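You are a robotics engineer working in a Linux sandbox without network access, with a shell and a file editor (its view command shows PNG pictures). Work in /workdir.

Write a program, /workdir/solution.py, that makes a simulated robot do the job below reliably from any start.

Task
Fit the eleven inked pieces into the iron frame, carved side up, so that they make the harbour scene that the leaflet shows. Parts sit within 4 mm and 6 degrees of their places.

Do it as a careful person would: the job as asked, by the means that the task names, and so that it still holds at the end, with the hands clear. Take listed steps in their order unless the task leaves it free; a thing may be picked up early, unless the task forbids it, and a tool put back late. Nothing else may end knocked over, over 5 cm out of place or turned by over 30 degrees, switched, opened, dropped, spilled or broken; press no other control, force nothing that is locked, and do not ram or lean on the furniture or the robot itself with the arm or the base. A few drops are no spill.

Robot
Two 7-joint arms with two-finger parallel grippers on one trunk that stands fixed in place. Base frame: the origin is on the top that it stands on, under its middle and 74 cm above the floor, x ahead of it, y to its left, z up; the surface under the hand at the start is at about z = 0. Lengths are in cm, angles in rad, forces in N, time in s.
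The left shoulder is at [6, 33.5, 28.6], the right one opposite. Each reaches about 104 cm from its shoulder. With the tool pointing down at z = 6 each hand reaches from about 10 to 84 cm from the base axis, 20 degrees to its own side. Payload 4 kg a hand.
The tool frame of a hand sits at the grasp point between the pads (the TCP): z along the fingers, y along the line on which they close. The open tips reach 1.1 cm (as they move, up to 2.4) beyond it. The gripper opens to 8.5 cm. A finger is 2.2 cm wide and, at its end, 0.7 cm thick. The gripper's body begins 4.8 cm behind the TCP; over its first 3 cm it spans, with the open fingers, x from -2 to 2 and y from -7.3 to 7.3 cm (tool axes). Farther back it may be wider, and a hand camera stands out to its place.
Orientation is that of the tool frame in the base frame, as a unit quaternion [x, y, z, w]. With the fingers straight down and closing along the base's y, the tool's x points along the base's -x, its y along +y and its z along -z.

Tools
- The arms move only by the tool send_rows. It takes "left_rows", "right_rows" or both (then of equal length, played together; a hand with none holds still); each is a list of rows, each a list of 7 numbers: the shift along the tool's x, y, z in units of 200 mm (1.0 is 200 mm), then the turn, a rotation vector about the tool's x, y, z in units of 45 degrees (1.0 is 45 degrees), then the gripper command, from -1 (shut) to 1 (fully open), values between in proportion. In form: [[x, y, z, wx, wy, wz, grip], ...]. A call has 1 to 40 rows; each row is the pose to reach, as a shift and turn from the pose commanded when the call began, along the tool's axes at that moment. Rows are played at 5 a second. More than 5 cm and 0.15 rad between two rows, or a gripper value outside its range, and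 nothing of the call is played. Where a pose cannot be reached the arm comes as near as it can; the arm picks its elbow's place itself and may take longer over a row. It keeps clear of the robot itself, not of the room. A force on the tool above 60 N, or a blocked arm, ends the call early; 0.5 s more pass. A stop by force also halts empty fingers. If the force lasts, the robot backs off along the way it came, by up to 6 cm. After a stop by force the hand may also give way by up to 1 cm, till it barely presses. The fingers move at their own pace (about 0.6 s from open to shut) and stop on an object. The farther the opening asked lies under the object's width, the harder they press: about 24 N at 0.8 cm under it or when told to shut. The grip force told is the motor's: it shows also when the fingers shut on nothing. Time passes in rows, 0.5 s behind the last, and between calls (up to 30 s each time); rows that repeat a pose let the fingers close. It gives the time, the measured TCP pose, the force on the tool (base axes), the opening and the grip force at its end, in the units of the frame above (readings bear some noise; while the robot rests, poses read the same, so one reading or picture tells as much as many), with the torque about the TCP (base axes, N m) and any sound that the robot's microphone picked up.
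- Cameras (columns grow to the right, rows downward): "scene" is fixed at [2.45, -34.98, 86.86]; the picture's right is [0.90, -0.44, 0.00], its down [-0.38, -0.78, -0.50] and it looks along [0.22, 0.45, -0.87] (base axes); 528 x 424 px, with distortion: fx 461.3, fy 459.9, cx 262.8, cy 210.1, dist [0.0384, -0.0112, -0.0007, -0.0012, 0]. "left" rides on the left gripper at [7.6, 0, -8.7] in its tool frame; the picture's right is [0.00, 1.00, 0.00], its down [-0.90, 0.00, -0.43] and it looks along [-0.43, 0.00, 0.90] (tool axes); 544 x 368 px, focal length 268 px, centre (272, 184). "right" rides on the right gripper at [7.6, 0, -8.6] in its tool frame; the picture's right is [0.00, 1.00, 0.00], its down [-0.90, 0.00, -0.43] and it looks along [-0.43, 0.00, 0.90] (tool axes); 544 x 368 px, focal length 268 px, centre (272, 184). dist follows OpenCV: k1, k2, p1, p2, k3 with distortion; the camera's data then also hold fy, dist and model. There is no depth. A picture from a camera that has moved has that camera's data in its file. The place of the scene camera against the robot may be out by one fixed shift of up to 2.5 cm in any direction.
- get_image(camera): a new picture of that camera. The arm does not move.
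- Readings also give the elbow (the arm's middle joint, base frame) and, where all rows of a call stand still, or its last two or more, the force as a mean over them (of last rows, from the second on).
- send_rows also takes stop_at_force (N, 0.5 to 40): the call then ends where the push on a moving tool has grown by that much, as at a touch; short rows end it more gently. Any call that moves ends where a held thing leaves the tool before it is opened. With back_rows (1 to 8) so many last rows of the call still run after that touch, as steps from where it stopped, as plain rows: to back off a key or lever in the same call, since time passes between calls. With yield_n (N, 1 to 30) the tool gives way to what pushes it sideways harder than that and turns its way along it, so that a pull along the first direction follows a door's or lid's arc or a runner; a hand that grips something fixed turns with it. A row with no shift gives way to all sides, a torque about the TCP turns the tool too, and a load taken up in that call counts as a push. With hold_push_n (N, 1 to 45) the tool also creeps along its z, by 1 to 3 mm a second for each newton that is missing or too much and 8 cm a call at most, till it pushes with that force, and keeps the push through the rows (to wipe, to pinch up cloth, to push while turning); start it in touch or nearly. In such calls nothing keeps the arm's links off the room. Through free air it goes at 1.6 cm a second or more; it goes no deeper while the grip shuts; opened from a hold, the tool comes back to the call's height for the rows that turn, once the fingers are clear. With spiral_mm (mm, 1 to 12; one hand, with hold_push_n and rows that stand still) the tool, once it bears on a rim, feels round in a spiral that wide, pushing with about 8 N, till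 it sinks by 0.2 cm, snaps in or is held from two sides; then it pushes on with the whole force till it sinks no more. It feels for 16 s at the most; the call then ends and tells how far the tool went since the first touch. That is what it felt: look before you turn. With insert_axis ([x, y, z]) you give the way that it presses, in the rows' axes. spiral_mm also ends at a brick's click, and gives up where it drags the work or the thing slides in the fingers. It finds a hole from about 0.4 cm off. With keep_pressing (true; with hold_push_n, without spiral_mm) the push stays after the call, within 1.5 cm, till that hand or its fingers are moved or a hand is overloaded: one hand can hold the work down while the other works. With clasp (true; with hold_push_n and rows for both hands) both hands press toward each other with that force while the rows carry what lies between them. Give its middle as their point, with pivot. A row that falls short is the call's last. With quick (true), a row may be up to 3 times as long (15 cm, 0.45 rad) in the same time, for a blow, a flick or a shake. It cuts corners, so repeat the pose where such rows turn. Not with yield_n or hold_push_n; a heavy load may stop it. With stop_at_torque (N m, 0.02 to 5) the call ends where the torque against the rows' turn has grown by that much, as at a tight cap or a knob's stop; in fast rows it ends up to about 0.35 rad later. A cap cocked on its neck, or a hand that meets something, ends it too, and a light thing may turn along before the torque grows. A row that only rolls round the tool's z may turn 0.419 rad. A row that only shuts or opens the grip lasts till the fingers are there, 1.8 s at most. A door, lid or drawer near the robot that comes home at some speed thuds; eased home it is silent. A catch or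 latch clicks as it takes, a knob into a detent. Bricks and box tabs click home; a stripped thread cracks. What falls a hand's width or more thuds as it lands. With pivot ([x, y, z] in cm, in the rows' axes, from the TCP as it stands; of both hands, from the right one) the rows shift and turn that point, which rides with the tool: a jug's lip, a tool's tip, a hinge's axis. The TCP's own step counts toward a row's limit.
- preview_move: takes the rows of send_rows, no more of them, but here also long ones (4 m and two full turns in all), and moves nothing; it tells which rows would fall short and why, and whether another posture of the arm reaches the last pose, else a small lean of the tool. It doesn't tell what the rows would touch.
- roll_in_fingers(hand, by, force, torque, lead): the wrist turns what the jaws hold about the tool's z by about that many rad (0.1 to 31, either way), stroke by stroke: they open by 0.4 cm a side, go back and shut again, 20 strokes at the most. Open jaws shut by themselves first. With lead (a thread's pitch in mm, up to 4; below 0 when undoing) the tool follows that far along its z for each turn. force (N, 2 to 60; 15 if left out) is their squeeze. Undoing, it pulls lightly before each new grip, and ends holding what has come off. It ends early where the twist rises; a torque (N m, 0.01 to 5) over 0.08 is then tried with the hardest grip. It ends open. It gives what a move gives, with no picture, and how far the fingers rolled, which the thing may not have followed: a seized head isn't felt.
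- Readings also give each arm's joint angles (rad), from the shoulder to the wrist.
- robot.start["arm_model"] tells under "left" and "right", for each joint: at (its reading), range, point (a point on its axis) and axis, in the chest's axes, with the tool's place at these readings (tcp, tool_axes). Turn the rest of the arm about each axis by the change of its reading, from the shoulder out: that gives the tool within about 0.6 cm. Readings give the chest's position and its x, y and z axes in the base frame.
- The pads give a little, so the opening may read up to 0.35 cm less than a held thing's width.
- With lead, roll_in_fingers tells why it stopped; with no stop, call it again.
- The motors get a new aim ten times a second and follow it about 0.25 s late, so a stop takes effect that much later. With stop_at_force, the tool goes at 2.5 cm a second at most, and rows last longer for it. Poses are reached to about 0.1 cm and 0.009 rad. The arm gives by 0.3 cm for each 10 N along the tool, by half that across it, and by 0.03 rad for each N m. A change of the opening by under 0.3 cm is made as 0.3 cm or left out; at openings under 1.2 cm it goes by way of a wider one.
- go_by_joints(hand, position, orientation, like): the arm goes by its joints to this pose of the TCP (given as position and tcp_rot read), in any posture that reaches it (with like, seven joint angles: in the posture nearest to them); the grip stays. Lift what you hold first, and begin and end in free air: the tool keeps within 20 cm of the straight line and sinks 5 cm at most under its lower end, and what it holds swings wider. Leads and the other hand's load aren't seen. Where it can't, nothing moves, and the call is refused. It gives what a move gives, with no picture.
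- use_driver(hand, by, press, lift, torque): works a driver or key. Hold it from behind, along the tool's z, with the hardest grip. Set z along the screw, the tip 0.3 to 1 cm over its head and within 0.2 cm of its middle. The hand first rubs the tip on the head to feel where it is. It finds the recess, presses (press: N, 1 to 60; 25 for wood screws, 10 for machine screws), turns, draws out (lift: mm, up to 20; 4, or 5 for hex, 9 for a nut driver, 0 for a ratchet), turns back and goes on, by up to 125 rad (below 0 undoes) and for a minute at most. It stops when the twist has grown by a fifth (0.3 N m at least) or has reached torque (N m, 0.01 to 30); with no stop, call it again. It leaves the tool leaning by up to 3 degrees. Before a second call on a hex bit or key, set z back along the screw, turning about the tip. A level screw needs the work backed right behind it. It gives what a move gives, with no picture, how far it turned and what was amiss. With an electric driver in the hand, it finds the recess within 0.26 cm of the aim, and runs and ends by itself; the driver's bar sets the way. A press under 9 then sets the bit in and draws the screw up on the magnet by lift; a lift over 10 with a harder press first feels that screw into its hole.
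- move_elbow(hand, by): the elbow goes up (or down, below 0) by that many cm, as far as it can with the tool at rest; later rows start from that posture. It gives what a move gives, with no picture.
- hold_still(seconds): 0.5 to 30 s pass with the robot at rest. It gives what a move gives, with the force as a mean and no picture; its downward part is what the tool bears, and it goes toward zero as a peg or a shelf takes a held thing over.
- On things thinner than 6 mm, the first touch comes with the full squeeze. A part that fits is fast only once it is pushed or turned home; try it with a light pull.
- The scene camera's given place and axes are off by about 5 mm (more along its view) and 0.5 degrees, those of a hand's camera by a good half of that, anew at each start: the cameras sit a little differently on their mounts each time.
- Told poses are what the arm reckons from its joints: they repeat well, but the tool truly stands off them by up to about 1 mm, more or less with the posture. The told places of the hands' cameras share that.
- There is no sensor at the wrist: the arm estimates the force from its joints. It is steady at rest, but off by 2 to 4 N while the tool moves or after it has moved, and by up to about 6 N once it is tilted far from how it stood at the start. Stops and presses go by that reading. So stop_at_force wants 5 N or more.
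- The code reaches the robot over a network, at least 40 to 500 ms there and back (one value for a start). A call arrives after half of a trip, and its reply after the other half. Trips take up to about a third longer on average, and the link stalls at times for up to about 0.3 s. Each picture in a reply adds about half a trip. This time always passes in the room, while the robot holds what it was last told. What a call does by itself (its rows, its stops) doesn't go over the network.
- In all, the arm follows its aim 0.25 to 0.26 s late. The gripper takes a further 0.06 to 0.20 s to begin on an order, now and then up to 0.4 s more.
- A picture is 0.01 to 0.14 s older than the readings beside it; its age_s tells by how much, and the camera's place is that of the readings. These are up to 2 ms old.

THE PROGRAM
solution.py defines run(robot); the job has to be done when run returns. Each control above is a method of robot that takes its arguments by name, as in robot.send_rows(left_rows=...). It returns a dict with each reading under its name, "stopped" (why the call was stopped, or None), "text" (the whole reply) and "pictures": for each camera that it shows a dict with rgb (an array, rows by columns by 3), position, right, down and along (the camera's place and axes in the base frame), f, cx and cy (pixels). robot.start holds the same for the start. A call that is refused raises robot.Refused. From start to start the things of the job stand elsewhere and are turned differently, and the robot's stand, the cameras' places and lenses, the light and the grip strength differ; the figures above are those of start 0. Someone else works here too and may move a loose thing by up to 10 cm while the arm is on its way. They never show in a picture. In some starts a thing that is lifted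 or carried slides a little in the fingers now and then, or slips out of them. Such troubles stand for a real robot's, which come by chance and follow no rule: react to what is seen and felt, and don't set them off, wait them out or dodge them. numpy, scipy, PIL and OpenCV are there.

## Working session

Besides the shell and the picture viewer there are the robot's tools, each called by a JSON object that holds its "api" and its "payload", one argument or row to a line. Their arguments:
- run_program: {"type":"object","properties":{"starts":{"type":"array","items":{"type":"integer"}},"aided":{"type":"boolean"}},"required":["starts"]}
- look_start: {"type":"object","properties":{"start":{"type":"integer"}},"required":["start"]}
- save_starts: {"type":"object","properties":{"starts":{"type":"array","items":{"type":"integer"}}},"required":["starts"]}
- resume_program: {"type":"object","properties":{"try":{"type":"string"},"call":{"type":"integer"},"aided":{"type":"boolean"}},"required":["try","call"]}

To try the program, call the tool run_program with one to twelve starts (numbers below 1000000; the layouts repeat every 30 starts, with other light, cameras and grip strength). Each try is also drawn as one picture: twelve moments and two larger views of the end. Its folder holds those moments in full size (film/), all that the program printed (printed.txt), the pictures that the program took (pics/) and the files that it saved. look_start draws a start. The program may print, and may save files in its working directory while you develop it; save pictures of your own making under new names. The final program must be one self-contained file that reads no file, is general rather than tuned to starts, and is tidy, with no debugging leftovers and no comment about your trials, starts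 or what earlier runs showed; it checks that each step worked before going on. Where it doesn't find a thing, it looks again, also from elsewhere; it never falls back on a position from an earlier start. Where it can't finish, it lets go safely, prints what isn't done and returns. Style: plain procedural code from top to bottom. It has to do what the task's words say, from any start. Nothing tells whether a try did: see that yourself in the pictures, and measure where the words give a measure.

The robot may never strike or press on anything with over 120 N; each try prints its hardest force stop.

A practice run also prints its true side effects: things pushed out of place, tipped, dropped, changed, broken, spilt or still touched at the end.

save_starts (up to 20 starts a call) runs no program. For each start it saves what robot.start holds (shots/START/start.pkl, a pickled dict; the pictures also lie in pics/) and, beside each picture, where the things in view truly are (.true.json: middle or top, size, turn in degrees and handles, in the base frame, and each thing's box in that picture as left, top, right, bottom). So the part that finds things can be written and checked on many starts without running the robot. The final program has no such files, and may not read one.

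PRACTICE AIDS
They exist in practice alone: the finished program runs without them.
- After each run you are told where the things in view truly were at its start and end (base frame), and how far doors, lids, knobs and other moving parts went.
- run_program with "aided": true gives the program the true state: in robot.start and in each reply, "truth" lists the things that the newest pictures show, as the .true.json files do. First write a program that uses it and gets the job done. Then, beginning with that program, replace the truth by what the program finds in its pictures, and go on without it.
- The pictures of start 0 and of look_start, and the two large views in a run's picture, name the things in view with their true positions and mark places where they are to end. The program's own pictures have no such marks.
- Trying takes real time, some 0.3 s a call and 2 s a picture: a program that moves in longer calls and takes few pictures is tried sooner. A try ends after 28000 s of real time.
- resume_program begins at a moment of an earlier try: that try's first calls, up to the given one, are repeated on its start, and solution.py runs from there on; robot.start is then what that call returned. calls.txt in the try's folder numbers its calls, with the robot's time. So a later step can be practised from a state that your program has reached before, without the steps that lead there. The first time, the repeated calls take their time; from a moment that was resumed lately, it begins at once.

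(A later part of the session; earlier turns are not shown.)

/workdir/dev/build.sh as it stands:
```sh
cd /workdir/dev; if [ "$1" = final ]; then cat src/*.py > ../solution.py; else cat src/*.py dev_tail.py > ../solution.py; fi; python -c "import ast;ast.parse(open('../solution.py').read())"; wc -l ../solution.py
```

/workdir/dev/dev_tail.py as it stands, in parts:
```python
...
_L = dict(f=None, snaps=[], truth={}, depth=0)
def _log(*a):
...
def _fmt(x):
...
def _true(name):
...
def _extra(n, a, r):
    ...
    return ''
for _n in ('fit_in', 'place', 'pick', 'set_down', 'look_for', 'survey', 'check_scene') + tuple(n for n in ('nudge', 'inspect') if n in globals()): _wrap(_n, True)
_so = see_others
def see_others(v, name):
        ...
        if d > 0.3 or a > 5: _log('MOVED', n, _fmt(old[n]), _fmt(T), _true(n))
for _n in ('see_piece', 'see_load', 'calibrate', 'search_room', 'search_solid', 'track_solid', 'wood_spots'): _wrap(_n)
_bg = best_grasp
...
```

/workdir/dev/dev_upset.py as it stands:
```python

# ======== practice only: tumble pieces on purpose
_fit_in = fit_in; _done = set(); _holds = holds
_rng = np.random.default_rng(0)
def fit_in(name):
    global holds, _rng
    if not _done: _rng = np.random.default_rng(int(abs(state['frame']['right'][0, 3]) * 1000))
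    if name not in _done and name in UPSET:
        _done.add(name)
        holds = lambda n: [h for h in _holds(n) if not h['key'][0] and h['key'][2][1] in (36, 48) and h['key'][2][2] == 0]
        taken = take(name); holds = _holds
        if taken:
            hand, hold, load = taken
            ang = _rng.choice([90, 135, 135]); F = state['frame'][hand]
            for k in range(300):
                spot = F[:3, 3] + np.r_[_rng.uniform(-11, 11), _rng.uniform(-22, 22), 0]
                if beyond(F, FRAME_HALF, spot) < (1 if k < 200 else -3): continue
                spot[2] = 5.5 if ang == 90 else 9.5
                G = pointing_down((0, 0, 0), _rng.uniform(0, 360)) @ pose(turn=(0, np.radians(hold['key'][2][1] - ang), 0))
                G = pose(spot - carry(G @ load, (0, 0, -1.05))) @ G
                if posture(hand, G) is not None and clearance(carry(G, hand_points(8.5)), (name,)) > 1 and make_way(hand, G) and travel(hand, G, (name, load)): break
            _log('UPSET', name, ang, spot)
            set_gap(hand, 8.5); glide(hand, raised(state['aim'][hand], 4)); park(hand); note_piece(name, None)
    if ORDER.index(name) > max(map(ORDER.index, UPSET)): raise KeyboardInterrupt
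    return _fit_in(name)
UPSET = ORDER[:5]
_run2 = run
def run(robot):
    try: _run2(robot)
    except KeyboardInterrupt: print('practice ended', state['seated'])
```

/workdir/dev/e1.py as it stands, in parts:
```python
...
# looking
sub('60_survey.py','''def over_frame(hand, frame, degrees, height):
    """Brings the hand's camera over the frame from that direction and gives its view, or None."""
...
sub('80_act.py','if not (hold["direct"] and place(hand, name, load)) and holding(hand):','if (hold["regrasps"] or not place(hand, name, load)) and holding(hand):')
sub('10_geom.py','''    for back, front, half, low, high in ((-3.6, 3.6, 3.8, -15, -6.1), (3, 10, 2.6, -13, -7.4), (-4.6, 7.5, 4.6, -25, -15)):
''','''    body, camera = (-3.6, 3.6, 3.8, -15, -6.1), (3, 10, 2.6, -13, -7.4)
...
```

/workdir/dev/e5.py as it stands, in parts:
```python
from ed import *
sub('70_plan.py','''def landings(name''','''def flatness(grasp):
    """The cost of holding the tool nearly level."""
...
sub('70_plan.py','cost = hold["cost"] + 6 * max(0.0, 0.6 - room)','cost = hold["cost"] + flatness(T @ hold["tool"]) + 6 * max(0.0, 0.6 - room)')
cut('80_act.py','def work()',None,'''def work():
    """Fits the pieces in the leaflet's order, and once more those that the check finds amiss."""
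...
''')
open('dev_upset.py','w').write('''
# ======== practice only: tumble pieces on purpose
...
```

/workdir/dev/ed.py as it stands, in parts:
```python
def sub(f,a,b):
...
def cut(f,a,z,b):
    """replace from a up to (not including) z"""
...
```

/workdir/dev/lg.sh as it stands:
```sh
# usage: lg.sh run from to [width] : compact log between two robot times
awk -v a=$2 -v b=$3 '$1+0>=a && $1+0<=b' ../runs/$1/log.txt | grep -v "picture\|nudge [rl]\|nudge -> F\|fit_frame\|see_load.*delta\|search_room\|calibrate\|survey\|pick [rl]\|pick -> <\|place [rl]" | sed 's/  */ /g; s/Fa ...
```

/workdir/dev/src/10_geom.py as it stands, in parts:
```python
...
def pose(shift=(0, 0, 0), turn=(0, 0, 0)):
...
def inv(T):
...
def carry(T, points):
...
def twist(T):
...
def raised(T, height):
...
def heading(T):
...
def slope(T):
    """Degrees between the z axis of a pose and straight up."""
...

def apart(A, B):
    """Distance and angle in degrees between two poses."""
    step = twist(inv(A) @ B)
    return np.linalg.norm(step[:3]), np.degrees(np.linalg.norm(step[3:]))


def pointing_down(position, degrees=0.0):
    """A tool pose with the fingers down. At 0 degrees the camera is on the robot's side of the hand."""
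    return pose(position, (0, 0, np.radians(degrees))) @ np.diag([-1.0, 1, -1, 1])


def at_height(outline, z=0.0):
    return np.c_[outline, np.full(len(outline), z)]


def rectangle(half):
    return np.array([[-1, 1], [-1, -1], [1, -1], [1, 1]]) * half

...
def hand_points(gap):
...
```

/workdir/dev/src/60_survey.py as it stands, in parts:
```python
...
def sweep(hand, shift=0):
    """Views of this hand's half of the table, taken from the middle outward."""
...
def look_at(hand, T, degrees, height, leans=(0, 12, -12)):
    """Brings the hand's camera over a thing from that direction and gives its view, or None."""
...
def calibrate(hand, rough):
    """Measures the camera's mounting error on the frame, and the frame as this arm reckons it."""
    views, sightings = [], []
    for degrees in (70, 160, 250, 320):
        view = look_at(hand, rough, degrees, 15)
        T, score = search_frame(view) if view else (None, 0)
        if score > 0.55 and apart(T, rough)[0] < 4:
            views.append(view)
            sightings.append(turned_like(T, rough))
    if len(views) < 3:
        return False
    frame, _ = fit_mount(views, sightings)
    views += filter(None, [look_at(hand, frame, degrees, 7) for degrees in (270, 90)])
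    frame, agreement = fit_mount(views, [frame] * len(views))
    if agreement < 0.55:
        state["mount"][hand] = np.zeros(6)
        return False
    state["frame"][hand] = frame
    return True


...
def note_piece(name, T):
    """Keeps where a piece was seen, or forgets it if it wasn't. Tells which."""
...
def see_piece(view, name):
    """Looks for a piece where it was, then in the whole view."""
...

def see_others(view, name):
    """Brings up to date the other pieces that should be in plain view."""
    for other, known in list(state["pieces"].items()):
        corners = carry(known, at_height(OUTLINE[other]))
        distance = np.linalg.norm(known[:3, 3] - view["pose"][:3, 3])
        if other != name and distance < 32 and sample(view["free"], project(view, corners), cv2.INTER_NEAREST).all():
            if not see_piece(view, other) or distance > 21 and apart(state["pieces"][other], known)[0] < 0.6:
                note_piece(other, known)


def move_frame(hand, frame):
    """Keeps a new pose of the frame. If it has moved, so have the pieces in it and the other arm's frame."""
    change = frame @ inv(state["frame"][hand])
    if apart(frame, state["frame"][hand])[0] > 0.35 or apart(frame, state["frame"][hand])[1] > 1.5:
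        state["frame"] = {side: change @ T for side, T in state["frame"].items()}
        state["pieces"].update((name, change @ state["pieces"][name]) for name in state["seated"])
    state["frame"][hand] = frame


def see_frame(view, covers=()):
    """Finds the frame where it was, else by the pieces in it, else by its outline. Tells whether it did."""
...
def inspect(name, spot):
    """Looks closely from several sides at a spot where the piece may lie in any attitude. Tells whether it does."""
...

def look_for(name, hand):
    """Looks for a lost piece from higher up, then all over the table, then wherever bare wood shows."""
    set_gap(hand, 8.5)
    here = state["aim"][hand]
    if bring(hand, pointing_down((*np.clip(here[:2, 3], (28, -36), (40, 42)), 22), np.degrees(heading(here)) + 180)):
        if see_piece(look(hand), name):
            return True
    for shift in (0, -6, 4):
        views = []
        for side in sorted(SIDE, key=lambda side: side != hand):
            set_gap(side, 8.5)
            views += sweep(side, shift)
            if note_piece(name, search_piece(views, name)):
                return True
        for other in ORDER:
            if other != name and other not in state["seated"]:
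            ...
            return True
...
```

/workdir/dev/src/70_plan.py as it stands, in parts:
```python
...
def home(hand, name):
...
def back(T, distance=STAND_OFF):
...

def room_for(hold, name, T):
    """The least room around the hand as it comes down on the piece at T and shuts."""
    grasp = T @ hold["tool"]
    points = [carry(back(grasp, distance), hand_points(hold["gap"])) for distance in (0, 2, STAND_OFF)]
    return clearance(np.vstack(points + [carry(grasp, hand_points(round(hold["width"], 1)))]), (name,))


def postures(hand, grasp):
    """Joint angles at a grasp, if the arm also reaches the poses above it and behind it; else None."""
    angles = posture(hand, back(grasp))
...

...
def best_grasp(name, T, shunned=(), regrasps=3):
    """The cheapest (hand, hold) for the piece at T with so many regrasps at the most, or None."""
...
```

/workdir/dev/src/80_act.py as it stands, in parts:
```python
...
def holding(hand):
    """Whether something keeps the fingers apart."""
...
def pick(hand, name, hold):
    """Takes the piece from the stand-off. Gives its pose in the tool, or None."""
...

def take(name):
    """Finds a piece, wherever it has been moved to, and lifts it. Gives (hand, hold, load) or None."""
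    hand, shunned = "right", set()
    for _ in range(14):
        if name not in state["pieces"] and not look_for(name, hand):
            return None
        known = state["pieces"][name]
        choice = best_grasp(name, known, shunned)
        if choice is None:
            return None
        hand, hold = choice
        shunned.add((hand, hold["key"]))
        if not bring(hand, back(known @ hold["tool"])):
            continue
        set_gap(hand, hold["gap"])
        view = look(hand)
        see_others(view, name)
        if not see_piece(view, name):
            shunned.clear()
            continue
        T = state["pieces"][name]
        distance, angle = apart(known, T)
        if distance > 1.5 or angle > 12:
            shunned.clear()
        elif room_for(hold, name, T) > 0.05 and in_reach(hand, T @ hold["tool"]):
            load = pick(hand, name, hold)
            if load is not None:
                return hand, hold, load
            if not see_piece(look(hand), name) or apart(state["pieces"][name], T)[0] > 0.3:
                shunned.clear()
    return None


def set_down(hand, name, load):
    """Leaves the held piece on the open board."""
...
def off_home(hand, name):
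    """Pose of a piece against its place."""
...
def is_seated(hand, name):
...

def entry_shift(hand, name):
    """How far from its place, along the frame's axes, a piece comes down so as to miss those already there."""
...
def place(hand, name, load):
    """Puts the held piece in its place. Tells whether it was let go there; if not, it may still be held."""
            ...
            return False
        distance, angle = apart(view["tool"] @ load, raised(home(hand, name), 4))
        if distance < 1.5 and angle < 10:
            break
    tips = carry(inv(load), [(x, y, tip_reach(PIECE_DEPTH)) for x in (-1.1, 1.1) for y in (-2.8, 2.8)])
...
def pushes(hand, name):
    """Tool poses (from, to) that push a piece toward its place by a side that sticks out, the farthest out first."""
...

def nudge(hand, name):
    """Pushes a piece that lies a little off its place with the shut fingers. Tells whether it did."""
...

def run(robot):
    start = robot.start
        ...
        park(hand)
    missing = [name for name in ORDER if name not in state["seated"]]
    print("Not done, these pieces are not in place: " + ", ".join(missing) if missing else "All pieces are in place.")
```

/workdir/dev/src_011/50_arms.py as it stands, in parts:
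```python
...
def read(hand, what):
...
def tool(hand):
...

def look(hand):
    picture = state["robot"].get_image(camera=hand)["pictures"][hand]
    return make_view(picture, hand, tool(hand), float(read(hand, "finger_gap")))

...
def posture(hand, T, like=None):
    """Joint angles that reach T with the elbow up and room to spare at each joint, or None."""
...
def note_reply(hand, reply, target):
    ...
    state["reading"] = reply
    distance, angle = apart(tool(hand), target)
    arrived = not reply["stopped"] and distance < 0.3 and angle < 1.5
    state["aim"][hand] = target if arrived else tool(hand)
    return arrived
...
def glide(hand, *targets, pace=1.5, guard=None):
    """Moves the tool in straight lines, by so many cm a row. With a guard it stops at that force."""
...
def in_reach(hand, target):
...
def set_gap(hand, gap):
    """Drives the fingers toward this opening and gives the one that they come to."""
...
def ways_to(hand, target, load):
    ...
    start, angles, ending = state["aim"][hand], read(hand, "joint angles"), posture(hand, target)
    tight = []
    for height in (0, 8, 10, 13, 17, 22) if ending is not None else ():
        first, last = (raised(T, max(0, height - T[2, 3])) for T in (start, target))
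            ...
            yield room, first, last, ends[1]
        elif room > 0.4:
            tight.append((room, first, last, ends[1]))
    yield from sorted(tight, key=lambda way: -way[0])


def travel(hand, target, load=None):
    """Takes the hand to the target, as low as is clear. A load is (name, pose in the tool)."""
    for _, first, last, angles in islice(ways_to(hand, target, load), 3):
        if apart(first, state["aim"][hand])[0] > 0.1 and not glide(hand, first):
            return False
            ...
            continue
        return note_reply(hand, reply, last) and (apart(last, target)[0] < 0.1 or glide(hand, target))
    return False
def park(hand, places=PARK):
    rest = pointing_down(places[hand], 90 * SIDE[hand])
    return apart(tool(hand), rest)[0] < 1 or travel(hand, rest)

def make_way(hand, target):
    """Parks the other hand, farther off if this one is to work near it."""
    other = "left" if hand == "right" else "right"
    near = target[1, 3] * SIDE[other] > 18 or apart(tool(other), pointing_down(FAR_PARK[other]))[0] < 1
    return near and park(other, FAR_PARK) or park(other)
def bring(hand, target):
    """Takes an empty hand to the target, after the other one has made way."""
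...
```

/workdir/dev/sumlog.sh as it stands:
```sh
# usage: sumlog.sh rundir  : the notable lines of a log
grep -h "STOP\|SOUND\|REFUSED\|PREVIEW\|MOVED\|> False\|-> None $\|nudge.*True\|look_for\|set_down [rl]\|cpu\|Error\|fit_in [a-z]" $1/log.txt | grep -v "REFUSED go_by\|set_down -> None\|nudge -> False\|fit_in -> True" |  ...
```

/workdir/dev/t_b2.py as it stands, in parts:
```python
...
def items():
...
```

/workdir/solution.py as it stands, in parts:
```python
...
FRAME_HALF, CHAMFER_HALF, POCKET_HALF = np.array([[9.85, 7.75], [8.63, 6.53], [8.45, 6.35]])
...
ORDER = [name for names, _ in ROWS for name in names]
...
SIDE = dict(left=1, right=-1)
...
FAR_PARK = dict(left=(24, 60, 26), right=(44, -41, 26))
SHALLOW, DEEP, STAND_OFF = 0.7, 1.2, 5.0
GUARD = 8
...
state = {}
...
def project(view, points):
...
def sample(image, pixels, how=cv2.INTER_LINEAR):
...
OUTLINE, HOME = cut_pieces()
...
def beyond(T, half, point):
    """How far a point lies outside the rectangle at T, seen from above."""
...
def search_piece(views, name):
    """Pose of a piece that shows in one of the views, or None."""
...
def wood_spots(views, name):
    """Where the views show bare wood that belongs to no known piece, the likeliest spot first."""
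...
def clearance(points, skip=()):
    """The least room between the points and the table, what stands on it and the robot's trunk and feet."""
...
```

```bash
cd /workdir/dev; cat > e10.py <<'EOF'
from ed import *
sub('50_arms.py','''def look(hand):
''','''def look(hand):
    state["looking"] = hand
''')
sub('50_arms.py','''    tight = []
''','''    least, tight = min(0.4, clearance(carry(start, points), skip) - 0.05), []
''')
sub('50_arms.py','''        elif room > 0.4:
            tight.append((room, first, last, ends[1]))
    yield from sorted(tight, key=lambda way: -way[0])
''','''        elif room > least:
            tight.append((room, first, last, ends[1]))
    yield from sorted(tight, key=lambda way: -way[0] - way[1][2, 3] / 100)
''')
cut('70_plan.py','def room_for','def postures','''def room_for(hold, name, T):
    """The least room around the hand as it comes down on the piece at T and shuts. Arriving takes some more."""
    grasp = T @ hold["tool"]
    opened, shut = hand_points(hold["gap"]), hand_points(round(hold["width"], 1))
    close = np.vstack([carry(grasp, opened), carry(back(grasp, 2), opened), carry(grasp, shut)])
    return min(clearance(close, (name,)), clearance(carry(back(grasp), opened), (name,)) - 0.4)


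''')
cut('60_survey.py','def look_for',None,'''def note_loose(views):
    """Keeps the loose pieces that these views show in new places."""
    for name in ORDER:
        T = None if name in state["seated"] else search_piece(views, name)
        if T is not None and (name not in state["pieces"] or apart(T, state["pieces"][name])[0] > 0.6):
            note_piece(name, T)


def look_around(hand):
    """Looks from higher up at the loose pieces near the hand."""
    set_gap(hand, 8.5)
    here = state["aim"][hand]
    bring(hand, pointing_down((*np.clip(here[:2, 3], (28, -36), (40, 42)), 22), np.degrees(heading(here)) + 180))
    note_loose([look(hand)])


def look_for(name):
    """Looks for a lost piece from higher up, then all over the table, then wherever bare wood shows."""
    hands = sorted(SIDE, key=lambda hand: hand != state["looking"])
    look_around(hands[0])
    for shift in (0, -6, 4):
        views = []
        for hand in hands:
            if name not in state["pieces"]:
                set_gap(hand, 8.5)
                seen = sweep(hand, shift)
                note_loose(seen)
                views += seen
        if name in state["pieces"] or any(inspect(name, spot) for spot in wood_spots(views, name)[:3]):
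            return True
    return False
''')
cut('80_act.py','def take(','def set_down','''def take(name):
    """Finds a piece, wherever it has been moved to, and lifts it. Gives (hand, hold, load) or None."""
    shunned = set()
    for _ in range(14):
        if name not in state["pieces"] and not look_for(name):
            return None
        known = state["pieces"][name]
        choice = best_grasp(name, known, shunned)
        if choice is None:
            return None
        hand, hold = choice
        shunned.add((hand, hold["key"]))
        if not bring(hand, back(known @ hold["tool"])):
            continue
        set_gap(hand, hold["gap"])
        T = review(hand, name)
        if T is None or not is_near(T, known, 1.5, 12):
            shunned.clear()
        elif room_for(hold, name, T) > 0.05 and in_reach(hand, T @ hold["tool"]):
            load = pick(hand, name, hold)
            if load is not None:
                return hand, hold, load
            after = review(hand, name)
            if after is None or not is_near(after, T, 0.3, 5):
                shunned.clear()
            else:
                look_around(hand)
    return None


''')
sub('10_geom.py','''def pointing_down''','''def is_near(A, B, distance, degrees=180):
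    return all(np.less_equal(apart(A, B), (distance, degrees)))


def pointing_down''')
cut('60_survey.py','def see_others','def move_frame','''def review(hand, name):
    """Looks where a piece lies now and gives its pose or None. Brings the others in plain view up to date, too."""
    view = look(hand)
    for other, known in list(state["pieces"].items()):
        corners = carry(known, at_height(OUTLINE[other]))
        distance = np.linalg.norm(known[:3, 3] - view["pose"][:3, 3])
        if other != name and distance < 32 and sample(view["free"], project(view, corners), cv2.INTER_NEAREST).all():
            if not see_piece(view, other) or distance > 21 and is_near(state["pieces"][other], known, 0.6):
                note_piece(other, known)
    see_piece(view, name)
    return state["pieces"].get(name)


''')
sub('60_survey.py','''apart(T, state["pieces"][name])[0] > 0.6''','''not is_near(T, state["pieces"][name], 0.6)''')
sub('60_survey.py','''    if apart(frame, state["frame"][hand])[0] > 0.35 or apart(frame, state["frame"][hand])[1] > 1.5:''','''    if not is_near(frame, state["frame"][hand], 0.35, 1.5):''')
sub('60_survey.py','apart(T, rough)[0] < 4','is_near(T, rough, 4)')
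sub('50_arms.py','''    distance, angle = apart(tool(hand), target)
    arrived = not reply["stopped"] and distance < 0.3 and angle < 1.5
''','''    arrived = not reply["stopped"] and is_near(tool(hand), target, 0.3, 1.5)
''')
sub('50_arms.py','''if apart(first, state["aim"][hand])[0] > 0.1 and''','''if not is_near(first, state["aim"][hand], 0.1) and''')
sub('50_arms.py','(apart(last, target)[0] < 0.1 or','(is_near(last, target, 0.1) or')
sub('50_arms.py','apart(tool(hand), rest)[0] < 1 or','is_near(tool(hand), rest, 1) or')
sub('50_arms.py','apart(tool(other), pointing_down(FAR_PARK[other]))[0] < 1','is_near(tool(other), pointing_down(FAR_PARK[other]), 1)')
sub('80_act.py','''        distance, angle = apart(view["tool"] @ load, raised(home(hand, name), 4))
        if distance < 1.5 and angle < 10:
''','''        if is_near(view["tool"] @ load, raised(home(hand, name), 4), 1.5, 10):
''')
cut('10_geom.py','def apart','def pointing_down','''def is_near(A, B, distance, degrees=180):
    step = twist(inv(A) @ B)
    return np.linalg.norm(step[:3]) <= distance and np.linalg.norm(step[3:]) <= np.radians(degrees + 0.01)


''')
sub('80_act.py','''def entry_shift''','''def is_displaced(name):
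    return not is_near(state["pieces"][name], home(state["looking"], name), 0.6, 8)


def entry_shift''')
cut('80_act.py','def nudge','def run(','''def nudge(name):
    """Pushes a piece that lies a little off its place with the shut fingers. Tells whether it did."""
    off = off_home("right", name)
    if np.hypot(*off[:2, 3]) > 2.2 or abs(heading(off)) > 0.4 or off[2, 3] > 1.5 or slope(off) > 35:
        return False
    for hand in ("right", "left"):
        for start, end in pushes(hand, name):
            if bring(hand, back(start)):
                set_gap(hand, 0)
                if glide(hand, back(start, 2.5)) and glide(hand, start, pace=0.4, guard=GUARD):
                    glide(hand, end, pace=0.2, guard=GUARD)
                    glide(hand, start)
                glide(hand, back(start, STAND_OFF + 2))
                set_gap(hand, 8.5)
                review(hand, name)
                return True
    return False


# ---------------------------------------------------------------- the job

def move_piece(name, fitting):
    """Takes a piece to its place if it is to be fitted and the hold allows it, else to the open board."""
    taken = take(name)
    if taken is None:
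        return False
    hand, hold, load = taken
    if not (fitting and not hold["regrasps"] and place(hand, name, load)) and holding(hand):
        set_down(hand, name, load)
    return review(hand, name) is not None or look_for(name)


def other_loose(name):
    return {other: T for other, T in state["pieces"].items() if other != name and other not in state["seated"]}


def clear_frame(name):
    """Takes any other loose piece off the frame."""
    for other, T in other_loose(name).items():
        if beyond(state["frame"]["right"], POCKET_HALF, T[:3, 3]) < 2.5 and not is_seated("right", other):
            move_piece(other, False)


def make_room(name):
    """Takes away the nearest piece that lies in the way of the fingers. Tells whether it did."""
    spot = state["pieces"][name][:3, 3]
    distances = sorted((np.linalg.norm(T[:3, 3] - spot), other) for other, T in other_loose(name).items())
    return any(move_piece(other, False) for distance, other in distances if distance < 9)


def advance(name, pushing):
    """Does one thing that gets a piece on toward its place. Tells whether there was anything to do."""
    clear_frame(name)
    if name not in state["pieces"]:
        return look_for(name)
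    return pushing and nudge(name) or move_piece(name, True) or name in state["pieces"] and (nudge(name) or make_room(name))


def check_scene():
    """Looks at the whole frame and keeps which pieces sit in their places."""
    good, loose = set(), other_loose(None)
    set_gap("right", 8.5)
    for degrees in (150, 240, 60):
        view = look_at("right", state["frame"]["right"], degrees, 12)
        if view and see_frame(view):
            good.update(name for name in ORDER if name not in good and see_piece(view, name) and is_seated("right", name))
        if len(good) == len(ORDER):
            break
    state["pieces"] = loose | state["pieces"]
    state["seated"] = [name for name in ORDER if name in good]


def missing():
    return [name for name in ORDER if name not in state["seated"]]


def work():
    """Fits the pieces in the leaflet's order. Checks the whole scene at the end, and when something is amiss."""
    for _ in range(5):
        steps = dict.fromkeys(ORDER, 0)
        while missing() and not any(map(is_displaced, state["seated"])):
            name = missing()[0]
            steps[name] += 1
            if name in state["pieces"] and is_seated(state["looking"], name):
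                state["seated"].append(name)
            elif steps[name] > 15 or not advance(name, steps[name] % 5 > 0):
                break
        check_scene()
        if not missing():
            return


''')
sub('80_act.py','''    missing = [name for name in ORDER if name not in state["seated"]]
    print("Not done, these pieces are not in place: " + ", ".join(missing) if missing else "All pieces are in place.")
''','''    print("Not done, these pieces are not in place: " + ", ".join(missing()) if missing() else "All pieces are in place.")
''')
# dev logging
s=open('dev_tail.py').read()
s=s.replace("('fit_in', 'place',","('advance', 'make_room', 'look_around', 'place',")
i=s.index('_so = see_others'); j=s.index("for _n in ('see_piece'")
s=s[:i]+'''def apart(A, B):
    step = twist(inv(A) @ B)
    return np.linalg.norm(step[:3]), np.degrees(np.linalg.norm(step[3:]))
def _quiet(n):
    f = globals()[n]
    def g(*a):
        old = dict(state['pieces']); _L['quiet'] = True
        try: r = f(*a)
        finally: _L['quiet'] = False
        for k, T in state['pieces'].items():
            d, ang = apart(T, old.get(k, np.eye(4)))
            if (d > 0.35 or ang > 5) and not (n == 'review' and k == a[1]): _log('MOVED', k, _fmt(old.get(k)), _fmt(T), _true(k))
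        if n == 'review': _log('review', a[1], _extra('see_piece', (dict(hand=a[0]), a[1]), True) if r is not None else 'LOST %s' % (_true(a[1]),))
        return r
    globals()[n] = g
_quiet('review'); _quiet('note_loose')
'''+s[j:]
open('dev_tail.py','w').write(s)
open('dev_upset.py','w').write('''
# ======== practice only: tumble pieces on purpose
_adv = advance; _done = set(); _holds = holds
_rng = np.random.default_rng(0)
def advance(name, p):
    global holds, _rng
    if not _done: _rng = np.random.default_rng(int(abs(state['frame']['right'][0, 3]) * 1000))
    if name not in _done and name in UPSET:
        _done.add(name)
        holds = lambda n: [h for h in _holds(n) if not h['key'][0] and h['key'][2][1] == 60 and h['key'][2][2] == 0]
        taken = take(name); holds = _holds
        if taken:
            hand, hold, load = taken
            ang = _rng.choice([90, 120, 120]); F = state['frame'][hand]
            for k in range(400):
                spot = F[:3, 3] + np.r_[_rng.uniform(-11, 11), _rng.uniform(-22, 22), 0]
                if beyond(F, FRAME_HALF, spot) < (1 if k < 200 and name != 'gull' else -3): continue
                spot[2] = 4.6 if ang == 90 and name != 'gull' else 7.5
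                G = pointing_down((0, 0, 0), _rng.uniform(0, 360)) @ pose(turn=(0, np.radians(hold['key'][2][1] - ang), 0))
                G = pose(spot - carry(G @ load, (0, 0, -1.05))) @ G
                if posture(hand, G) is not None and clearance(carry(G, hand_points(8.5)), (name,)) > 0.5 and make_way(hand, G) and travel(hand, G, (name, load)): break
            _log('UPSET', name, ang, spot, k)
            set_gap(hand, 8.5); glide(hand, back(raised(state['aim'][hand], 3), 5)); note_piece(name, None); park(hand)
    if ORDER.index(name) > max(map(ORDER.index, UPSET)): raise KeyboardInterrupt
    return _adv(name, p)
UPSET = ORDER[:6]
_run2 = run
def run(robot):
    try: _run2(robot)
    except KeyboardInterrupt: print('practice ended', state['seated'])
''')
EOF
python e10.py; grep -n "apart(\|see_others\|fit_in" src/*; cat > undef.py <<'EOF'
import ast,builtins,sys,symtable
src=open(sys.argv[1]).read(); top=symtable.symtable(src,'s','exec')
defined={s.get_name() for s in top.get_symbols() if s.is_assigned() or s.is_imported() or s.is_namespace()}
used=set()
def walk(t):
    for s in t.get_symbols():
        if s.is_referenced() and (s.is_global() or t is top): used.add(s.get_name())
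        if t is not top and s.is_local() and not s.is_referenced() and not s.is_free() and s.get_name() not in('_',) and not any(s.get_name() in [x.get_name() for x in c.get_symbols()] for c in t.get_children()): print('unused local',t.get_name(),s.get_name())
    for c in t.get_children(): walk(c)
walk(top)
print('undefined',used-defined-set(dir(builtins))); print('unused',defined-used)
EOF
sh build.sh final; python undef.py ../solution.py; sh build.sh; cat dev_upset.py >> ../solution.py; sed -i 's/fit_in \[a-z\]/make_room\\|UPSET\\|LOST/; s/fit_in -> True/advance -> True/' sumlog.sh
```

```text
1472 ../solution.py
unused local fill count
unused local genexpr .0
unused local sides field
unused local sides weight
unused local genexpr .0
unused local genexpr .0
unused local frame_edges frame
unused local frame_edges reach
unused local frame_edges free
unused local genexpr .0
unused local genexpr .0
unused local genexpr .0
unused local genexpr .0
unused local genexpr .0
unused local piece_candidates inked
unused local genexpr .0
unused local genexpr .0
unused local search_piece leans
unused local genexpr .0
unused local surface v
unused local genexpr .0
unused local genexpr .0
unused local wood_spots name
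unused local wood_spots height
unused local genexpr .0
unused local search_solid shifts
unused local search_solid attitude
unused local search_solid ground
unused local search_room views
unused local posture bearing
unused local genexpr .0
unused local genexpr .0
unused local genexpr .0
unused local genexpr .0
unused local genexpr .0
unused local genexpr .0
unused local genexpr .0
unused local landings gap
unused local landings spare
unused local genexpr .0
unused local genexpr .0
unused local genexpr .0
unused local genexpr .0
unused local genexpr .0
unused local pushes facing
unused local pushes wall
unused local genexpr .0
unused local other_loose name
unused local genexpr .0
unused local genexpr .0
unused local genexpr .0
undefined set()
unused {'_', 'run'}
1561 ../solution.py
```

{"api": "run_program", "payload": {
  "starts": [7,5],
  "aided": true
}}

```text
start 7: the program ran to its end; ended at 1163 s after 362 calls; force stops 0; side effects: none; picture: runs/013_start7/film.png
truly, at the start (base frame, cm): iron frame middle [26.9, 6.0, 1.6], turned -4.0 degrees; reed piece middle [42.3, 7.8, 2.0], turned -151.0 degrees; wave piece middle [47.0, 33.4, 2.0], turned 166.0 degrees; fish piece middle [25.4, -27.0, 2.0], turned 91.0 degrees; pebble piece middle [32.9, 22.0, 2.0], turned -104.0 degrees; hill piece middle [20.7, 27.6, 2.0], turned 31.0 degrees; boat piece middle [33.8, -23.5, 2.0], turned 28.0 degrees; tower piece middle [42.4, 21.6, 2.0], turned -100.0 degrees; cloud piece middle [34.9, -10.6, 2.0], turned 27.0 degrees; gull piece middle [17.0, 19.2, 1.6], turned 156.0 degrees; sun piece middle [19.4, -12.0, 2.0], turned 127.0 degrees; ray piece middle [30.8, 31.9, 2.0], turned 177.0 degrees; puzzle block leaflet middle [58.8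, 4.0, 13.3], turned -90.0 degrees; puzzle work board middle [32.3, 5.5, 0.5], turned -92.0 degrees; yellow t-shirt middle [42.3, -44.7, 3.5], its own corners (two of the hem, then the upper outer ends) [[34.5, -45.4, 0.5], [41.7, -44.4, 0.6], [47.4, -54.8, 0.5], [36.9, -37.1, 0.5]], the middle of its top edge [50.8, -47.1, 0.9], 21% lying open; washing tub middle [42.0, -46.0, 4.3], turned -90.0 degrees
truly, at the end (base frame, cm): iron frame middle [26.9, 6.0, 1.6], turned -4.0 degrees; reed piece middle [42.3, 7.8, 2.0], turned -151.0 degrees; wave piece middle [47.0, 33.4, 2.0], turned 166.0 degrees; fish piece middle [25.4, -27.0, 2.0], turned 91.0 degrees; pebble piece middle [32.9, 22.0, 2.0], turned -104.0 degrees; hill piece middle [25.0, 22.1, 2.0], turned 35.0 degrees; boat piece middle [33.8, -23.5, 2.0], turned 28.0 degrees; tower piece middle [42.4, 21.6, 2.0], turned -100.0 degrees; cloud piece middle [21.1, 10.6, 2.4], turned -4.0 degrees; gull piece middle [24.9, 10.3, 2.4], turned -4.0 degrees; sun piece middle [15.6, 20.6, 1.9], turned 170.0 degrees; ray piece middle [30.8, 31.9, 2.0], turned 177.0 degrees; yellow t-shirt middle [42.3, -44.7, 3.5], its own corners (two of the hem, then the upper outer ends) [[34.5, -45.4, 0.5], [41.7, -44.4, 0.6], [47.4, -54.8, 0.5], [36.9, -37.1, 0.5]], the middle of its top edge [50.8, -47.1, 0.9], 21% lying open; washing tub middle [42.0, -46.0, 4.3], turned -90.0 degrees; puzzle work board middle [32.3, 5.5, 0.5], turned -92.0 degrees
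Not done, these pieces are not in place: sun, ray, hill, boat, tower, reed, wave, fish, pebble

start 5: the program ran to its end; ended at 8358 s after 2605 calls; force stops 0; side effects: none; picture: runs/013_start5/film.png
truly, at the start (base frame, cm): iron frame middle [29.6, 8.8, 1.6], turned -90.0 degrees; reed piece middle [36.5, -9.0, 2.0], turned 157.0 degrees; wave piece middle [36.6, 45.5, 1.1], turned -103.0 degrees; fish piece middle [18.4, -19.8, 2.0], turned 37.0 degrees; pebble piece middle [43.4, 13.0, 2.0], turned 146.0 degrees; hill piece middle [22.7, 35.8, 2.0], turned 6.0 degrees; boat piece middle [43.8, -20.0, 2.0], turned 43.0 degrees; tower piece middle [31.2, 30.8, 2.0], turned 79.0 degrees; cloud piece middle [42.8, 1.6, 2.0], turned -157.0 degrees; gull piece middle [20.8, 26.8, 2.0], turned -8.0 degrees; sun piece middle [14.2, 3.6, 1.1], turned 43.0 degrees; ray piece middle [42.2, 35.9, 2.0], turned 86.0 degrees; puzzle block leaflet middle [58.5, 11.8, 13.3], turned -90.0 degrees; puzzle work board middle [32.1, 8.8, 0.5], turned -90.0 degrees; yellow t-shirt middle [42.3, -39.7, 3.5], its own corners (two of the hem, then the upper outer ends) [[34.5, -40.4, 0.5], [41.7, -39.4, 0.6], [47.3, -49.8, 0.5], [36.9, -32.1, 0.5]], the middle of its top edge [50.8, -42.1, 0.9], 21% lying open; washing tub middle [42.0, -41.0, 4.3], turned -90.0 degrees
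truly, at the end (base frame, cm): iron frame middle [29.6, 8.8, 1.6], turned -90.0 degrees; wave piece middle [36.6, 45.5, 1.1], turned -103.0 degrees; pebble piece middle [43.4, 13.0, 2.0], turned 146.0 degrees; hill piece middle [22.7, 35.8, 2.0], turned 6.0 degrees; boat piece middle [43.8, -20.0, 2.0], turned 43.0 degrees; tower piece middle [31.2, 30.8, 2.0], turned 79.0 degrees; cloud piece middle [33.8, 14.9, 2.4], turned -90.0 degrees; gull piece middle [33.8, 11.0, 2.4], turned -90.0 degrees; sun piece middle [33.8, 6.6, 2.4], turned -90.0 degrees; ray piece middle [25.7, 23.0, 3.0], turned -41.0 degrees; yellow t-shirt middle [42.3, -39.7, 3.5], its own corners (two of the hem, then the upper outer ends) [[34.5, -40.4, 0.5], [41.7, -39.4, 0.6], [47.3, -49.8, 0.5], [36.9, -32.1, 0.5]], the middle of its top edge [50.8, -42.1, 0.9], 21% lying open; washing tub middle [42.0, -41.0, 4.3], turned -90.0 degrees; puzzle work board middle [32.1, 8.8, 0.5], turned -90.0 degrees; puzzle block leaflet middle [58.5, 11.8, 13.3], turned -90.0 degrees
Not done, these pieces are not in place: ray, hill, boat, tower, reed, wave, fish, pebble
```

```bash
cd /workdir/dev; sh lg.sh 013_start7 190 900 125 | grep -v "see .* -> F\|advance\|look_around\|look_for\|set_down -> " | head -75
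```

```text
 206.2 review cloud LOST ([41.2,-11.6,2.0],27.0,0)
 213.8 MOVED cloud None <41.14 -11.56 3.00 h27.3 s0.0> ([41.2,-11.6,2.0],27.0,0)
 213.8 best_grasp cloud <41.14 -11.56 3.00 h27.3 s0.0> 0 -> (right (F,90,(1.2,60,0,1.6)))
 242.2 review cloud <41.18 -11.66 3.00 h27.2 s0.0> true ([41.2,-11.6,2.0],27.0,0)
 259.4 UPSET cloud 90 [25.55 19.2 4.6 ] 0
 342.8 wood_spots [8] cloud -> ([25.6 19.2 2.2] [50.4 -8.8 2.2]) 
 342.8 inspect cloud [25.6 19.2 2.2]
 373.6 travel left <24.53 21.05 11.00 h120.0 s-20.0> -> F 
 381.8 search_solid (view view view) cloud [25.6 19.2 2.2] -> <25.11 18.11 2.95 h-16.5 s90.0> 
 381.8 inspect -> T 
 381.8 nudge cloud
 381.8 best_grasp cloud <25.12 18.12 2.95 h-14.9 s90.3> 0 -> (left (F,90,(1.2,48,0,1.6)))
 396.5 review cloud <25.15 18.18 2.95 h-14.8 s91.0> true ([25.4,19.1,3.0],-15.0,90)
 408.9 set_down left cloud <0.23 -0.17 1.33 h-86.4 s-48.0>
 411.4 REFUSED go_by_joints it found no way there; nothing moved
 413.0 REFUSED go_by_joints it found no way there; nothing moved
 431.9 review cloud <27.79 -8.36 3.00 h-65.6 s0.0> true ([27.7,-8.5,2.0],-66.0,0)
 431.9 nudge cloud
 431.9 best_grasp cloud <27.79 -8.36 3.00 h-65.6 s0.0> 0 -> (right (F,0,(0.7,0,0,1.4)))
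 440.6 review cloud <27.70 -8.47 3.00 h-65.5 s0.0> true ([27.7,-8.5,2.0],-66.0,0)
 458.6 place -> T 
 458.6 review cloud <21.07 10.61 3.40 h-4.0 s0.0> true ([21.1,10.6,2.4],-4.0,0) OFF <-0.04 0.03 -0.00 h-0.1 s0.2>
 458.6 best_grasp gull <16.70 19.26 2.66 h155.6 s12.3> 0 -> (right (F,180,(1.2,60,0,1.6)))
 464.8 review gull <16.70 19.24 2.65 h155.7 s12.2> true ([17.0,19.2,1.6],156.0,12)
 473.8 REFUSED go_by_joints it found no way there; nothing moved
 475.4 REFUSED go_by_joints it found no way there; nothing moved
 477.2 REFUSED go_by_joints it found no way there; nothing moved
 477.2 travel right <21.17 -11.17 7.81 h-28.5 s-60.0> (gull <0.21 0.03 1.29 h0.1 s-59.8>) -> F 
 477.2 REFUSED go_by_joints it found no way there; nothing moved
 477.2 travel right <36.50 11.17 7.81 h-52.7 s-60.0> (gull <0.21 0.03 1.29 h0.1 s-59.8>) -> F 
 477.2 REFUSED go_by_joints it found no way there; nothing moved
 477.2 travel right <35.35 -6.83 7.81 h120.9 s-60.0> (gull <0.21 0.03 1.29 h0.1 s-59.8>) -> F 
 477.2 REFUSED go_by_joints it found no way there; nothing moved
 477.2 travel right <27.11 17.20 7.81 h5.2 s-60.0> (gull <0.21 0.03 1.29 h0.1 s-59.8>) -> F 
 477.2 REFUSED go_by_joints it found no way there; nothing moved
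 477.2 travel right <24.49 -1.31 7.81 h74.0 s-60.0> (gull <0.21 0.03 1.29 h0.1 s-59.8>) -> F 
 477.2 REFUSED go_by_joints it found no way there; nothing moved
 477.2 travel right <18.25 -12.11 7.81 h-3.1 s-60.0> (gull <0.21 0.03 1.29 h0.1 s-59.8>) -> F 
 477.2 REFUSED go_by_joints it found no way there; nothing moved
 477.2 travel right <20.26 -1.25 7.81 h-29.8 s-60.0> (gull <0.21 0.03 1.29 h0.1 s-59.8>) -> F 
 477.2 REFUSED go_by_joints it found no way there; nothing moved
 477.2 travel right <26.99 -4.85 7.81 h42.4 s-60.0> (gull <0.21 0.03 1.29 h0.1 s-59.8>) -> F 
 495.2 UPSET gull 120 [21.97 -2.06 7.5 ] 29
 569.5 wood_spots [8] gull -> ([20.4 -2.8 2.2] [50.4 -8.8 2.2]) 
 569.5 inspect gull [20.4 -2.8 2.2]
 599.6 travel right <19.33 -4.65 11.00 h-120.0 s-20.0> -> F 
 607.5 search_solid (view view view) gull [20.4 -2.8 2.2] -> <20.54 -2.24 1.69 h-45.2 s-20.8> 
 607.5 inspect -> T 
 607.5 nudge gull
 607.5 best_grasp gull <20.54 -2.24 1.69 h-45.2 s-20.8> 0 -> (right (T,90,(1.2,48,0,1.6)))
 615.6 review gull <20.54 -2.24 1.69 h-45.2 s-20.8> true ([20.5,-2.5,2.9],-48.0,161)
 624.3 set_down right gull <-1.36 0.06 2.75 h-90.9 s48.0>
 624.3 see_load view gull <-1.36 0.06 2.75 h-90.9 s48.0> -> None truemid [-0.51 0.04 1.85] tilt 162
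 632.7 see_load view gull <-1.36 0.06 2.75 h-90.9 s48.0> -> None truemid [-0.54 0.02 1.88] tilt 92
 638.9 review gull <26.97 -7.51 2.99 h43.3 s90.1> true ([27.9,-8.4,3.0],40.0,90)
 638.9 nudge gull
 638.9 best_grasp gull <26.97 -7.51 2.99 h43.3 s90.1> 0 -> (right (F,270,(1.2,48,0,1.6)))
 650.2 review gull <27.26 -7.64 2.95 h40.3 s90.5> true ([27.9,-8.4,3.0],40.0,90)
 657.5 set_down right gull <0.17 -0.05 1.34 h91.2 s-47.9>
 676.0 review gull <27.60 -8.26 3.00 h38.5 s0.0> true ([27.7,-8.3,2.0],38.0,0)
 676.0 nudge gull
 676.0 best_grasp gull <27.60 -8.26 3.00 h38.5 s0.0> 0 -> (right (F,0,(0.7,0,0,1.4)))
 680.7 review gull <27.67 -8.28 3.00 h38.5 s0.0> true ([27.7,-8.3,2.0],38.0,0)
 699.1 place -> T 
 699.1 review gull <24.91 10.36 3.40 h-3.8 s0.0> true ([24.9,10.3,2.4],-4.0,0) OFF <-0.07 0.04 -0.02 h0.1 s0.2>
 699.1 best_grasp sun <19.17 -11.97 3.00 h127.1 s0.0> 0 -> (right (F,180,(1.2,60,0,1.6)))
 717.7 review sun <19.25 -11.90 3.00 h127.1 s0.0> true ([19.4,-12.0,2.0],127.0,0)
 725.8 REFUSED go_by_joints it found no way there; nothing moved
 727.1 REFUSED go_by_joints it found no way there; nothing moved
 729.7 REFUSED go_by_joints it found no way there; nothing moved
 729.7 travel right <35.03 -8.93 6.06 h-12.2 s-30.0> (sun <0.29 0.03 1.52 h0.2 s-59.9>) -> F 
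 729.7 REFUSED go_by_joints it found no way there; nothing moved
 729.7 travel right <31.05 -8.78 6.06 h73.8 s-30.0> (sun <0.29 0.03 1.52 h0.2 s-59.9>) -> F 
 729.7 REFUSED go_by_joints it found no way there; nothing moved
 729.7 travel right <28.01 15.72 6.06 h-162.7 s-30.0> (sun <0.29 0.03 1.52 h0.2 s-59.9>) -> F 
```

```bash
cd /workdir/dev; F='see .* -> F\|advance\|look_around\|look_for\|set_down -> \|REFUSED\|nudge [a-z]\|travel.*(\|see_load'; sh lg.sh 013_start7 730 1050 125 | grep -v "$F" | head -30; echo; sh lg.sh 013_start5 190 1300 125 | grep -v "$F" | head -75
```

```text
 745.7 UPSET sun 90 [16.1 20.47 4.6 ] 16
 822.4 wood_spots [8] sun -> ([16. 20.8 2.2] [50.4 -8.8 2.2]) 
 822.4 inspect sun [16. 20.8 2.2]
 822.4 travel left <14.93 18.95 11.00 h-120.0 s-20.0> -> F 
 822.4 travel left <16.50 21.67 11.20 h-120.0 s0.0> -> F 
 822.4 travel left <18.01 24.28 10.32 h-120.0 s-20.0> -> F 
 848.1 travel left <14.93 22.65 11.00 h120.0 s-20.0> -> F 
 848.1 travel left <16.50 19.93 11.20 h120.0 s0.0> -> F 
 866.4 search_solid (view view view) sun [16. 20.8 2.2] -> <15.60 22.00 1.81 h1.3 s92.0> 
 866.4 inspect -> T 
 866.4 best_grasp sun <15.60 22.00 1.81 h1.3 s92.0> 0 -> None
 866.4 make_room sun
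 866.4 best_grasp hill <20.57 27.77 3.00 h31.4 s0.0> 0 -> (right (F,0,(0.7,0,0,1.4)))
 884.5 MOVED sun <15.60 22.00 1.81 h1.3 s92.0> <16.03 21.75 1.81 h-0.6 s92.0> ([15.6,20.6,1.9],170.0,90)
 884.5 review hill <20.60 27.61 3.00 h31.4 s0.0> true ([20.7,27.6,2.0],31.0,0)
 890.5 STOP call 308 send_rows the held thing left the tool; the commanded pose is now the measured one
 892.5 glide right <20.39 27.49 4.91 h-148.6 s-0.0> <20.39 27.49 6.01 h-148.6 s-0.0> <20.39 27.49 9.51 h-148.6 s-0.0> -> F 
 892.5 pick -> None 
 892.5 review hill <20.67 27.72 3.00 h34.4 s0.0> true ([20.7,27.7,2.0],35.0,0)
 897.6 best_grasp hill <20.67 27.72 3.00 h34.4 s0.0> 1 -> (right (F,180,(0.7,0,0,1.4)))
 916.0 MOVED sun <16.03 21.75 1.81 h-0.6 s92.0> <15.02 21.81 1.81 h20.4 s92.0> ([15.6,20.6,1.9],170.0,90)
 916.0 review hill <20.64 27.69 3.00 h34.6 s0.0> true ([20.7,27.7,2.0],35.0,0)
 924.2 set_down right hill <0.19 -0.01 1.49 h0.2 s-0.2>
 932.6 review hill <24.96 22.07 3.00 h34.5 s0.0> true ([25.0,22.1,2.0],35.0,0)
 932.6 make_room -> T 
 932.6 best_grasp sun <15.02 21.81 1.81 h20.4 s92.0> 0 -> None
 932.6 make_room sun
 932.6 make_room -> F 
 932.6 check_scene
 937.3 see cloud -> T <20.96 10.65 3.40 h-3.9 s0.0> true ([21.1,10.6,2.4],-4.0,0) OFF <-0.14 0.04 -0.03 h-0.0 s0.2>

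 201.9 review cloud <42.65 1.52 3.00 h-156.6 s0.0> true ([42.8,1.6,2.0],-157.0,0)
 223.3 UPSET cloud 120 [31.28 20.02 7.5 ] 1
 288.6 wood_spots [8] cloud -> ([32.4 22.8 2.2] [32. 18.8 2.2] [49.6 -2.8 2.2]) 
 288.6 inspect cloud [32.4 22.8 2.2]
 323.6 travel left <31.33 24.65 11.00 h120.0 s-20.0> -> F 
 331.1 search_solid (view view view) cloud [32.4 22.8 2.2] -> <32.35 23.20 0.90 h61.8 s0.0> 
 331.1 inspect -> T 
 331.1 best_grasp cloud <32.35 23.20 0.90 h61.8 s0.0> 0 -> (left (T,0,(1.2,48,0,1.6)))
 353.2 review cloud <32.35 23.20 0.90 h61.8 s0.0> true ([32.4,23.3,2.0],62.0,180)
 360.7 set_down left cloud <-1.52 -0.04 2.62 h180.0 s48.1>
 378.0 review cloud <38.51 25.53 3.26 h-63.9 s90.0> true ([38.0,24.6,3.2],178.0,90)
 378.0 best_grasp cloud <38.51 25.53 3.26 h-63.9 s90.0> 0 -> (left (F,0,(1.2,48,12,1.6)))
 389.4 review cloud <38.44 25.33 3.19 h60.9 s90.6> true ([38.0,24.6,3.2],178.0,90)
 400.2 set_down left cloud <0.06 0.02 1.19 h179.9 s-48.0>
 417.4 review cloud <37.78 24.42 3.00 h-129.9 s0.0> true ([37.9,24.5,2.0],-130.0,0)
 417.4 best_grasp cloud <37.78 24.42 3.00 h-129.9 s0.0> 0 -> (left (F,0,(0.7,0,0,1.4)))
 425.9 review cloud <37.81 24.38 3.00 h-130.0 s0.0> true ([37.9,24.5,2.0],-130.0,0)
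 443.5 place -> T 
 443.5 review cloud <33.71 14.71 3.40 h-90.1 s0.0> true ([33.8,14.9,2.4],-90.0,0) OFF <-0.08 -0.00 -0.01 h0.1 s0.1>
 443.5 best_grasp gull <20.62 26.68 3.00 h-8.3 s0.0> 0 -> (left (F,0,(1.2,60,0,1.6)))
 449.5 review gull <20.91 26.65 3.00 h-8.2 s0.0> true ([20.8,26.8,2.0],-8.0,0)
 462.1 UPSET gull 120 [18.87 -7.99 7.5 ] 399
 462.1 SOUND heard: thud
 582.7 MOVED gull None <23.80 26.08 3.00 h-9.9 s0.0> ([23.9,26.2,2.0],-10.0,0)
 582.7 best_grasp gull <23.80 26.08 3.00 h-9.9 s0.0> 0 -> (right (F,0,(0.7,0,0,1.4)))
 610.9 review gull <24.00 26.16 3.00 h-9.6 s0.0> true ([23.9,26.2,2.0],-10.0,0)
 629.2 place -> T 
 629.2 review gull <33.85 10.91 3.40 h-90.6 s0.0> true ([33.8,11.0,2.4],-90.0,0) OFF <-0.04 0.02 -0.02 h-0.2 s0.1>
 629.2 best_grasp sun <14.05 3.50 2.10 h42.6 s0.0> 0 -> (right (F,0,(1.2,60,0,1.6)))
 629.2 travel right <18.09 7.22 5.07 h-137.4 s-60.0> -> F 
 629.2 best_grasp sun <14.05 3.50 2.10 h42.6 s0.0> 1 -> (left (F,0,(1.2,60,0,1.6)))
 652.0 review sun <14.35 3.58 2.10 h42.7 s0.0> true ([14.2,3.6,1.1],43.0,0)
 672.2 UPSET sun 90 [29.36 -8.53 4.6 ] 4
 734.2 wood_spots [8] sun -> ([29.2 -8.8 2.2] [49.6 -2.8 2.2]) 
 734.2 inspect sun [29.2 -8.8 2.2]
 763.3 travel right <28.13 -10.65 11.00 h-120.0 s-20.0> -> F 
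 771.3 search_solid (view view view) sun [29.2 -8.8 2.2] -> <30.55 -8.14 3.17 h-52.7 s90.0> 
 771.3 inspect -> T 
 771.3 best_grasp sun <30.53 -8.10 3.19 h-52.7 s89.8> 0 -> (left (F,0,(1.2,48,12,1.6)))
 799.6 review sun <30.36 -8.24 3.20 h-55.3 s89.4> true ([29.7,-8.7,3.2],-52.0,90)
 805.8 set_down left sun <0.09 0.00 1.22 h-179.8 s-48.0>
 833.0 review sun <28.08 -9.40 3.00 h26.8 s0.0> true ([28.0,-9.3,2.0],27.0,0)
 833.0 best_grasp sun <28.08 -9.40 3.00 h26.8 s0.0> 0 -> (right (F,0,(0.7,0,0,1.4)))
 842.0 review sun <28.10 -9.29 3.00 h26.8 s0.0> true ([28.0,-9.3,2.0],27.0,0)
 862.6 place -> T 
 862.6 review sun <33.87 6.60 3.40 h-90.2 s0.0> true ([33.8,6.6,2.4],-90.0,0) OFF <-0.09 0.05 -0.03 h0.2 s0.1>
 862.6 best_grasp ray <42.29 35.76 3.00 h86.5 s0.0> 0 -> (left (F,0,(1.2,60,0,1.6)))
 871.9 review ray <42.29 35.97 3.00 h86.3 s0.0> true ([42.2,35.9,2.0],86.0,0)
 893.3 UPSET ray 120 [21.01 24.64 7.5 ] 2
 948.6 wood_spots [8] ray -> ([26.4 22.4 2.2] [24.4 26. 2.2] [49.6 -2.8 2.2]) 
 948.6 inspect ray [26.4 22.4 2.2]
 975.4 travel left <25.33 24.25 11.00 h120.0 s-20.0> -> F 
 983.2 inspect -> T 
 983.2 best_grasp ray <25.07 22.33 2.85 h-15.0 s28.8> 0 -> (left (F,0,(0.7,0,0,0.8)))
 989.0 review ray LOST ([25.7,23.0,3.0],-41.0,90)
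1055.2 wood_spots [8] ray -> ([26.4 22.4 2.2] [24.4 26. 2.2] [49.6 -2.8 2.2]) 
1055.2 inspect ray [26.4 22.4 2.2]
1080.9 travel left <25.33 24.25 11.00 h120.0 s-20.0> -> F 
1088.7 inspect -> T 
1088.7 best_grasp ray <25.03 22.19 2.95 h-15.3 s29.1> 0 -> (left (F,0,(0.44999999999999996,0,0,1.4)))
1094.8 review ray LOST ([25.7,23.0,3.0],-41.0,90)
1159.9 wood_spots [8] ray -> ([26.4 22.4 2.2] [24.4 26. 2.2] [49.6 -2.8 2.2]) 
1159.9 inspect ray [26.4 22.4 2.2]
1185.3 travel left <25.33 24.25 11.00 h120.0 s-20.0> -> F 
1193.1 inspect -> T 
1193.1 best_grasp ray <24.95 21.83 3.41 h-16.0 s28.3> 0 -> (left (F,0,(0.44999999999999996,0,0,1.4)))
1198.8 review ray LOST ([25.7,23.0,3.0],-41.0,90)
1264.4 wood_spots [8] ray -> ([26.4 22.4 2.2] [24.4 26. 2.2] [49.6 -2.8 2.2]) 
1264.4 inspect ray [26.4 22.4 2.2]
1289.9 travel left <25.33 24.25 11.00 h120.0 s-20.0> -> F 
1297.6 inspect -> T 
1297.6 best_grasp ray <25.07 22.27 2.88 h-15.3 s28.7> 0 -> (left (F,0,(0.7,0,0,0.8)))
```

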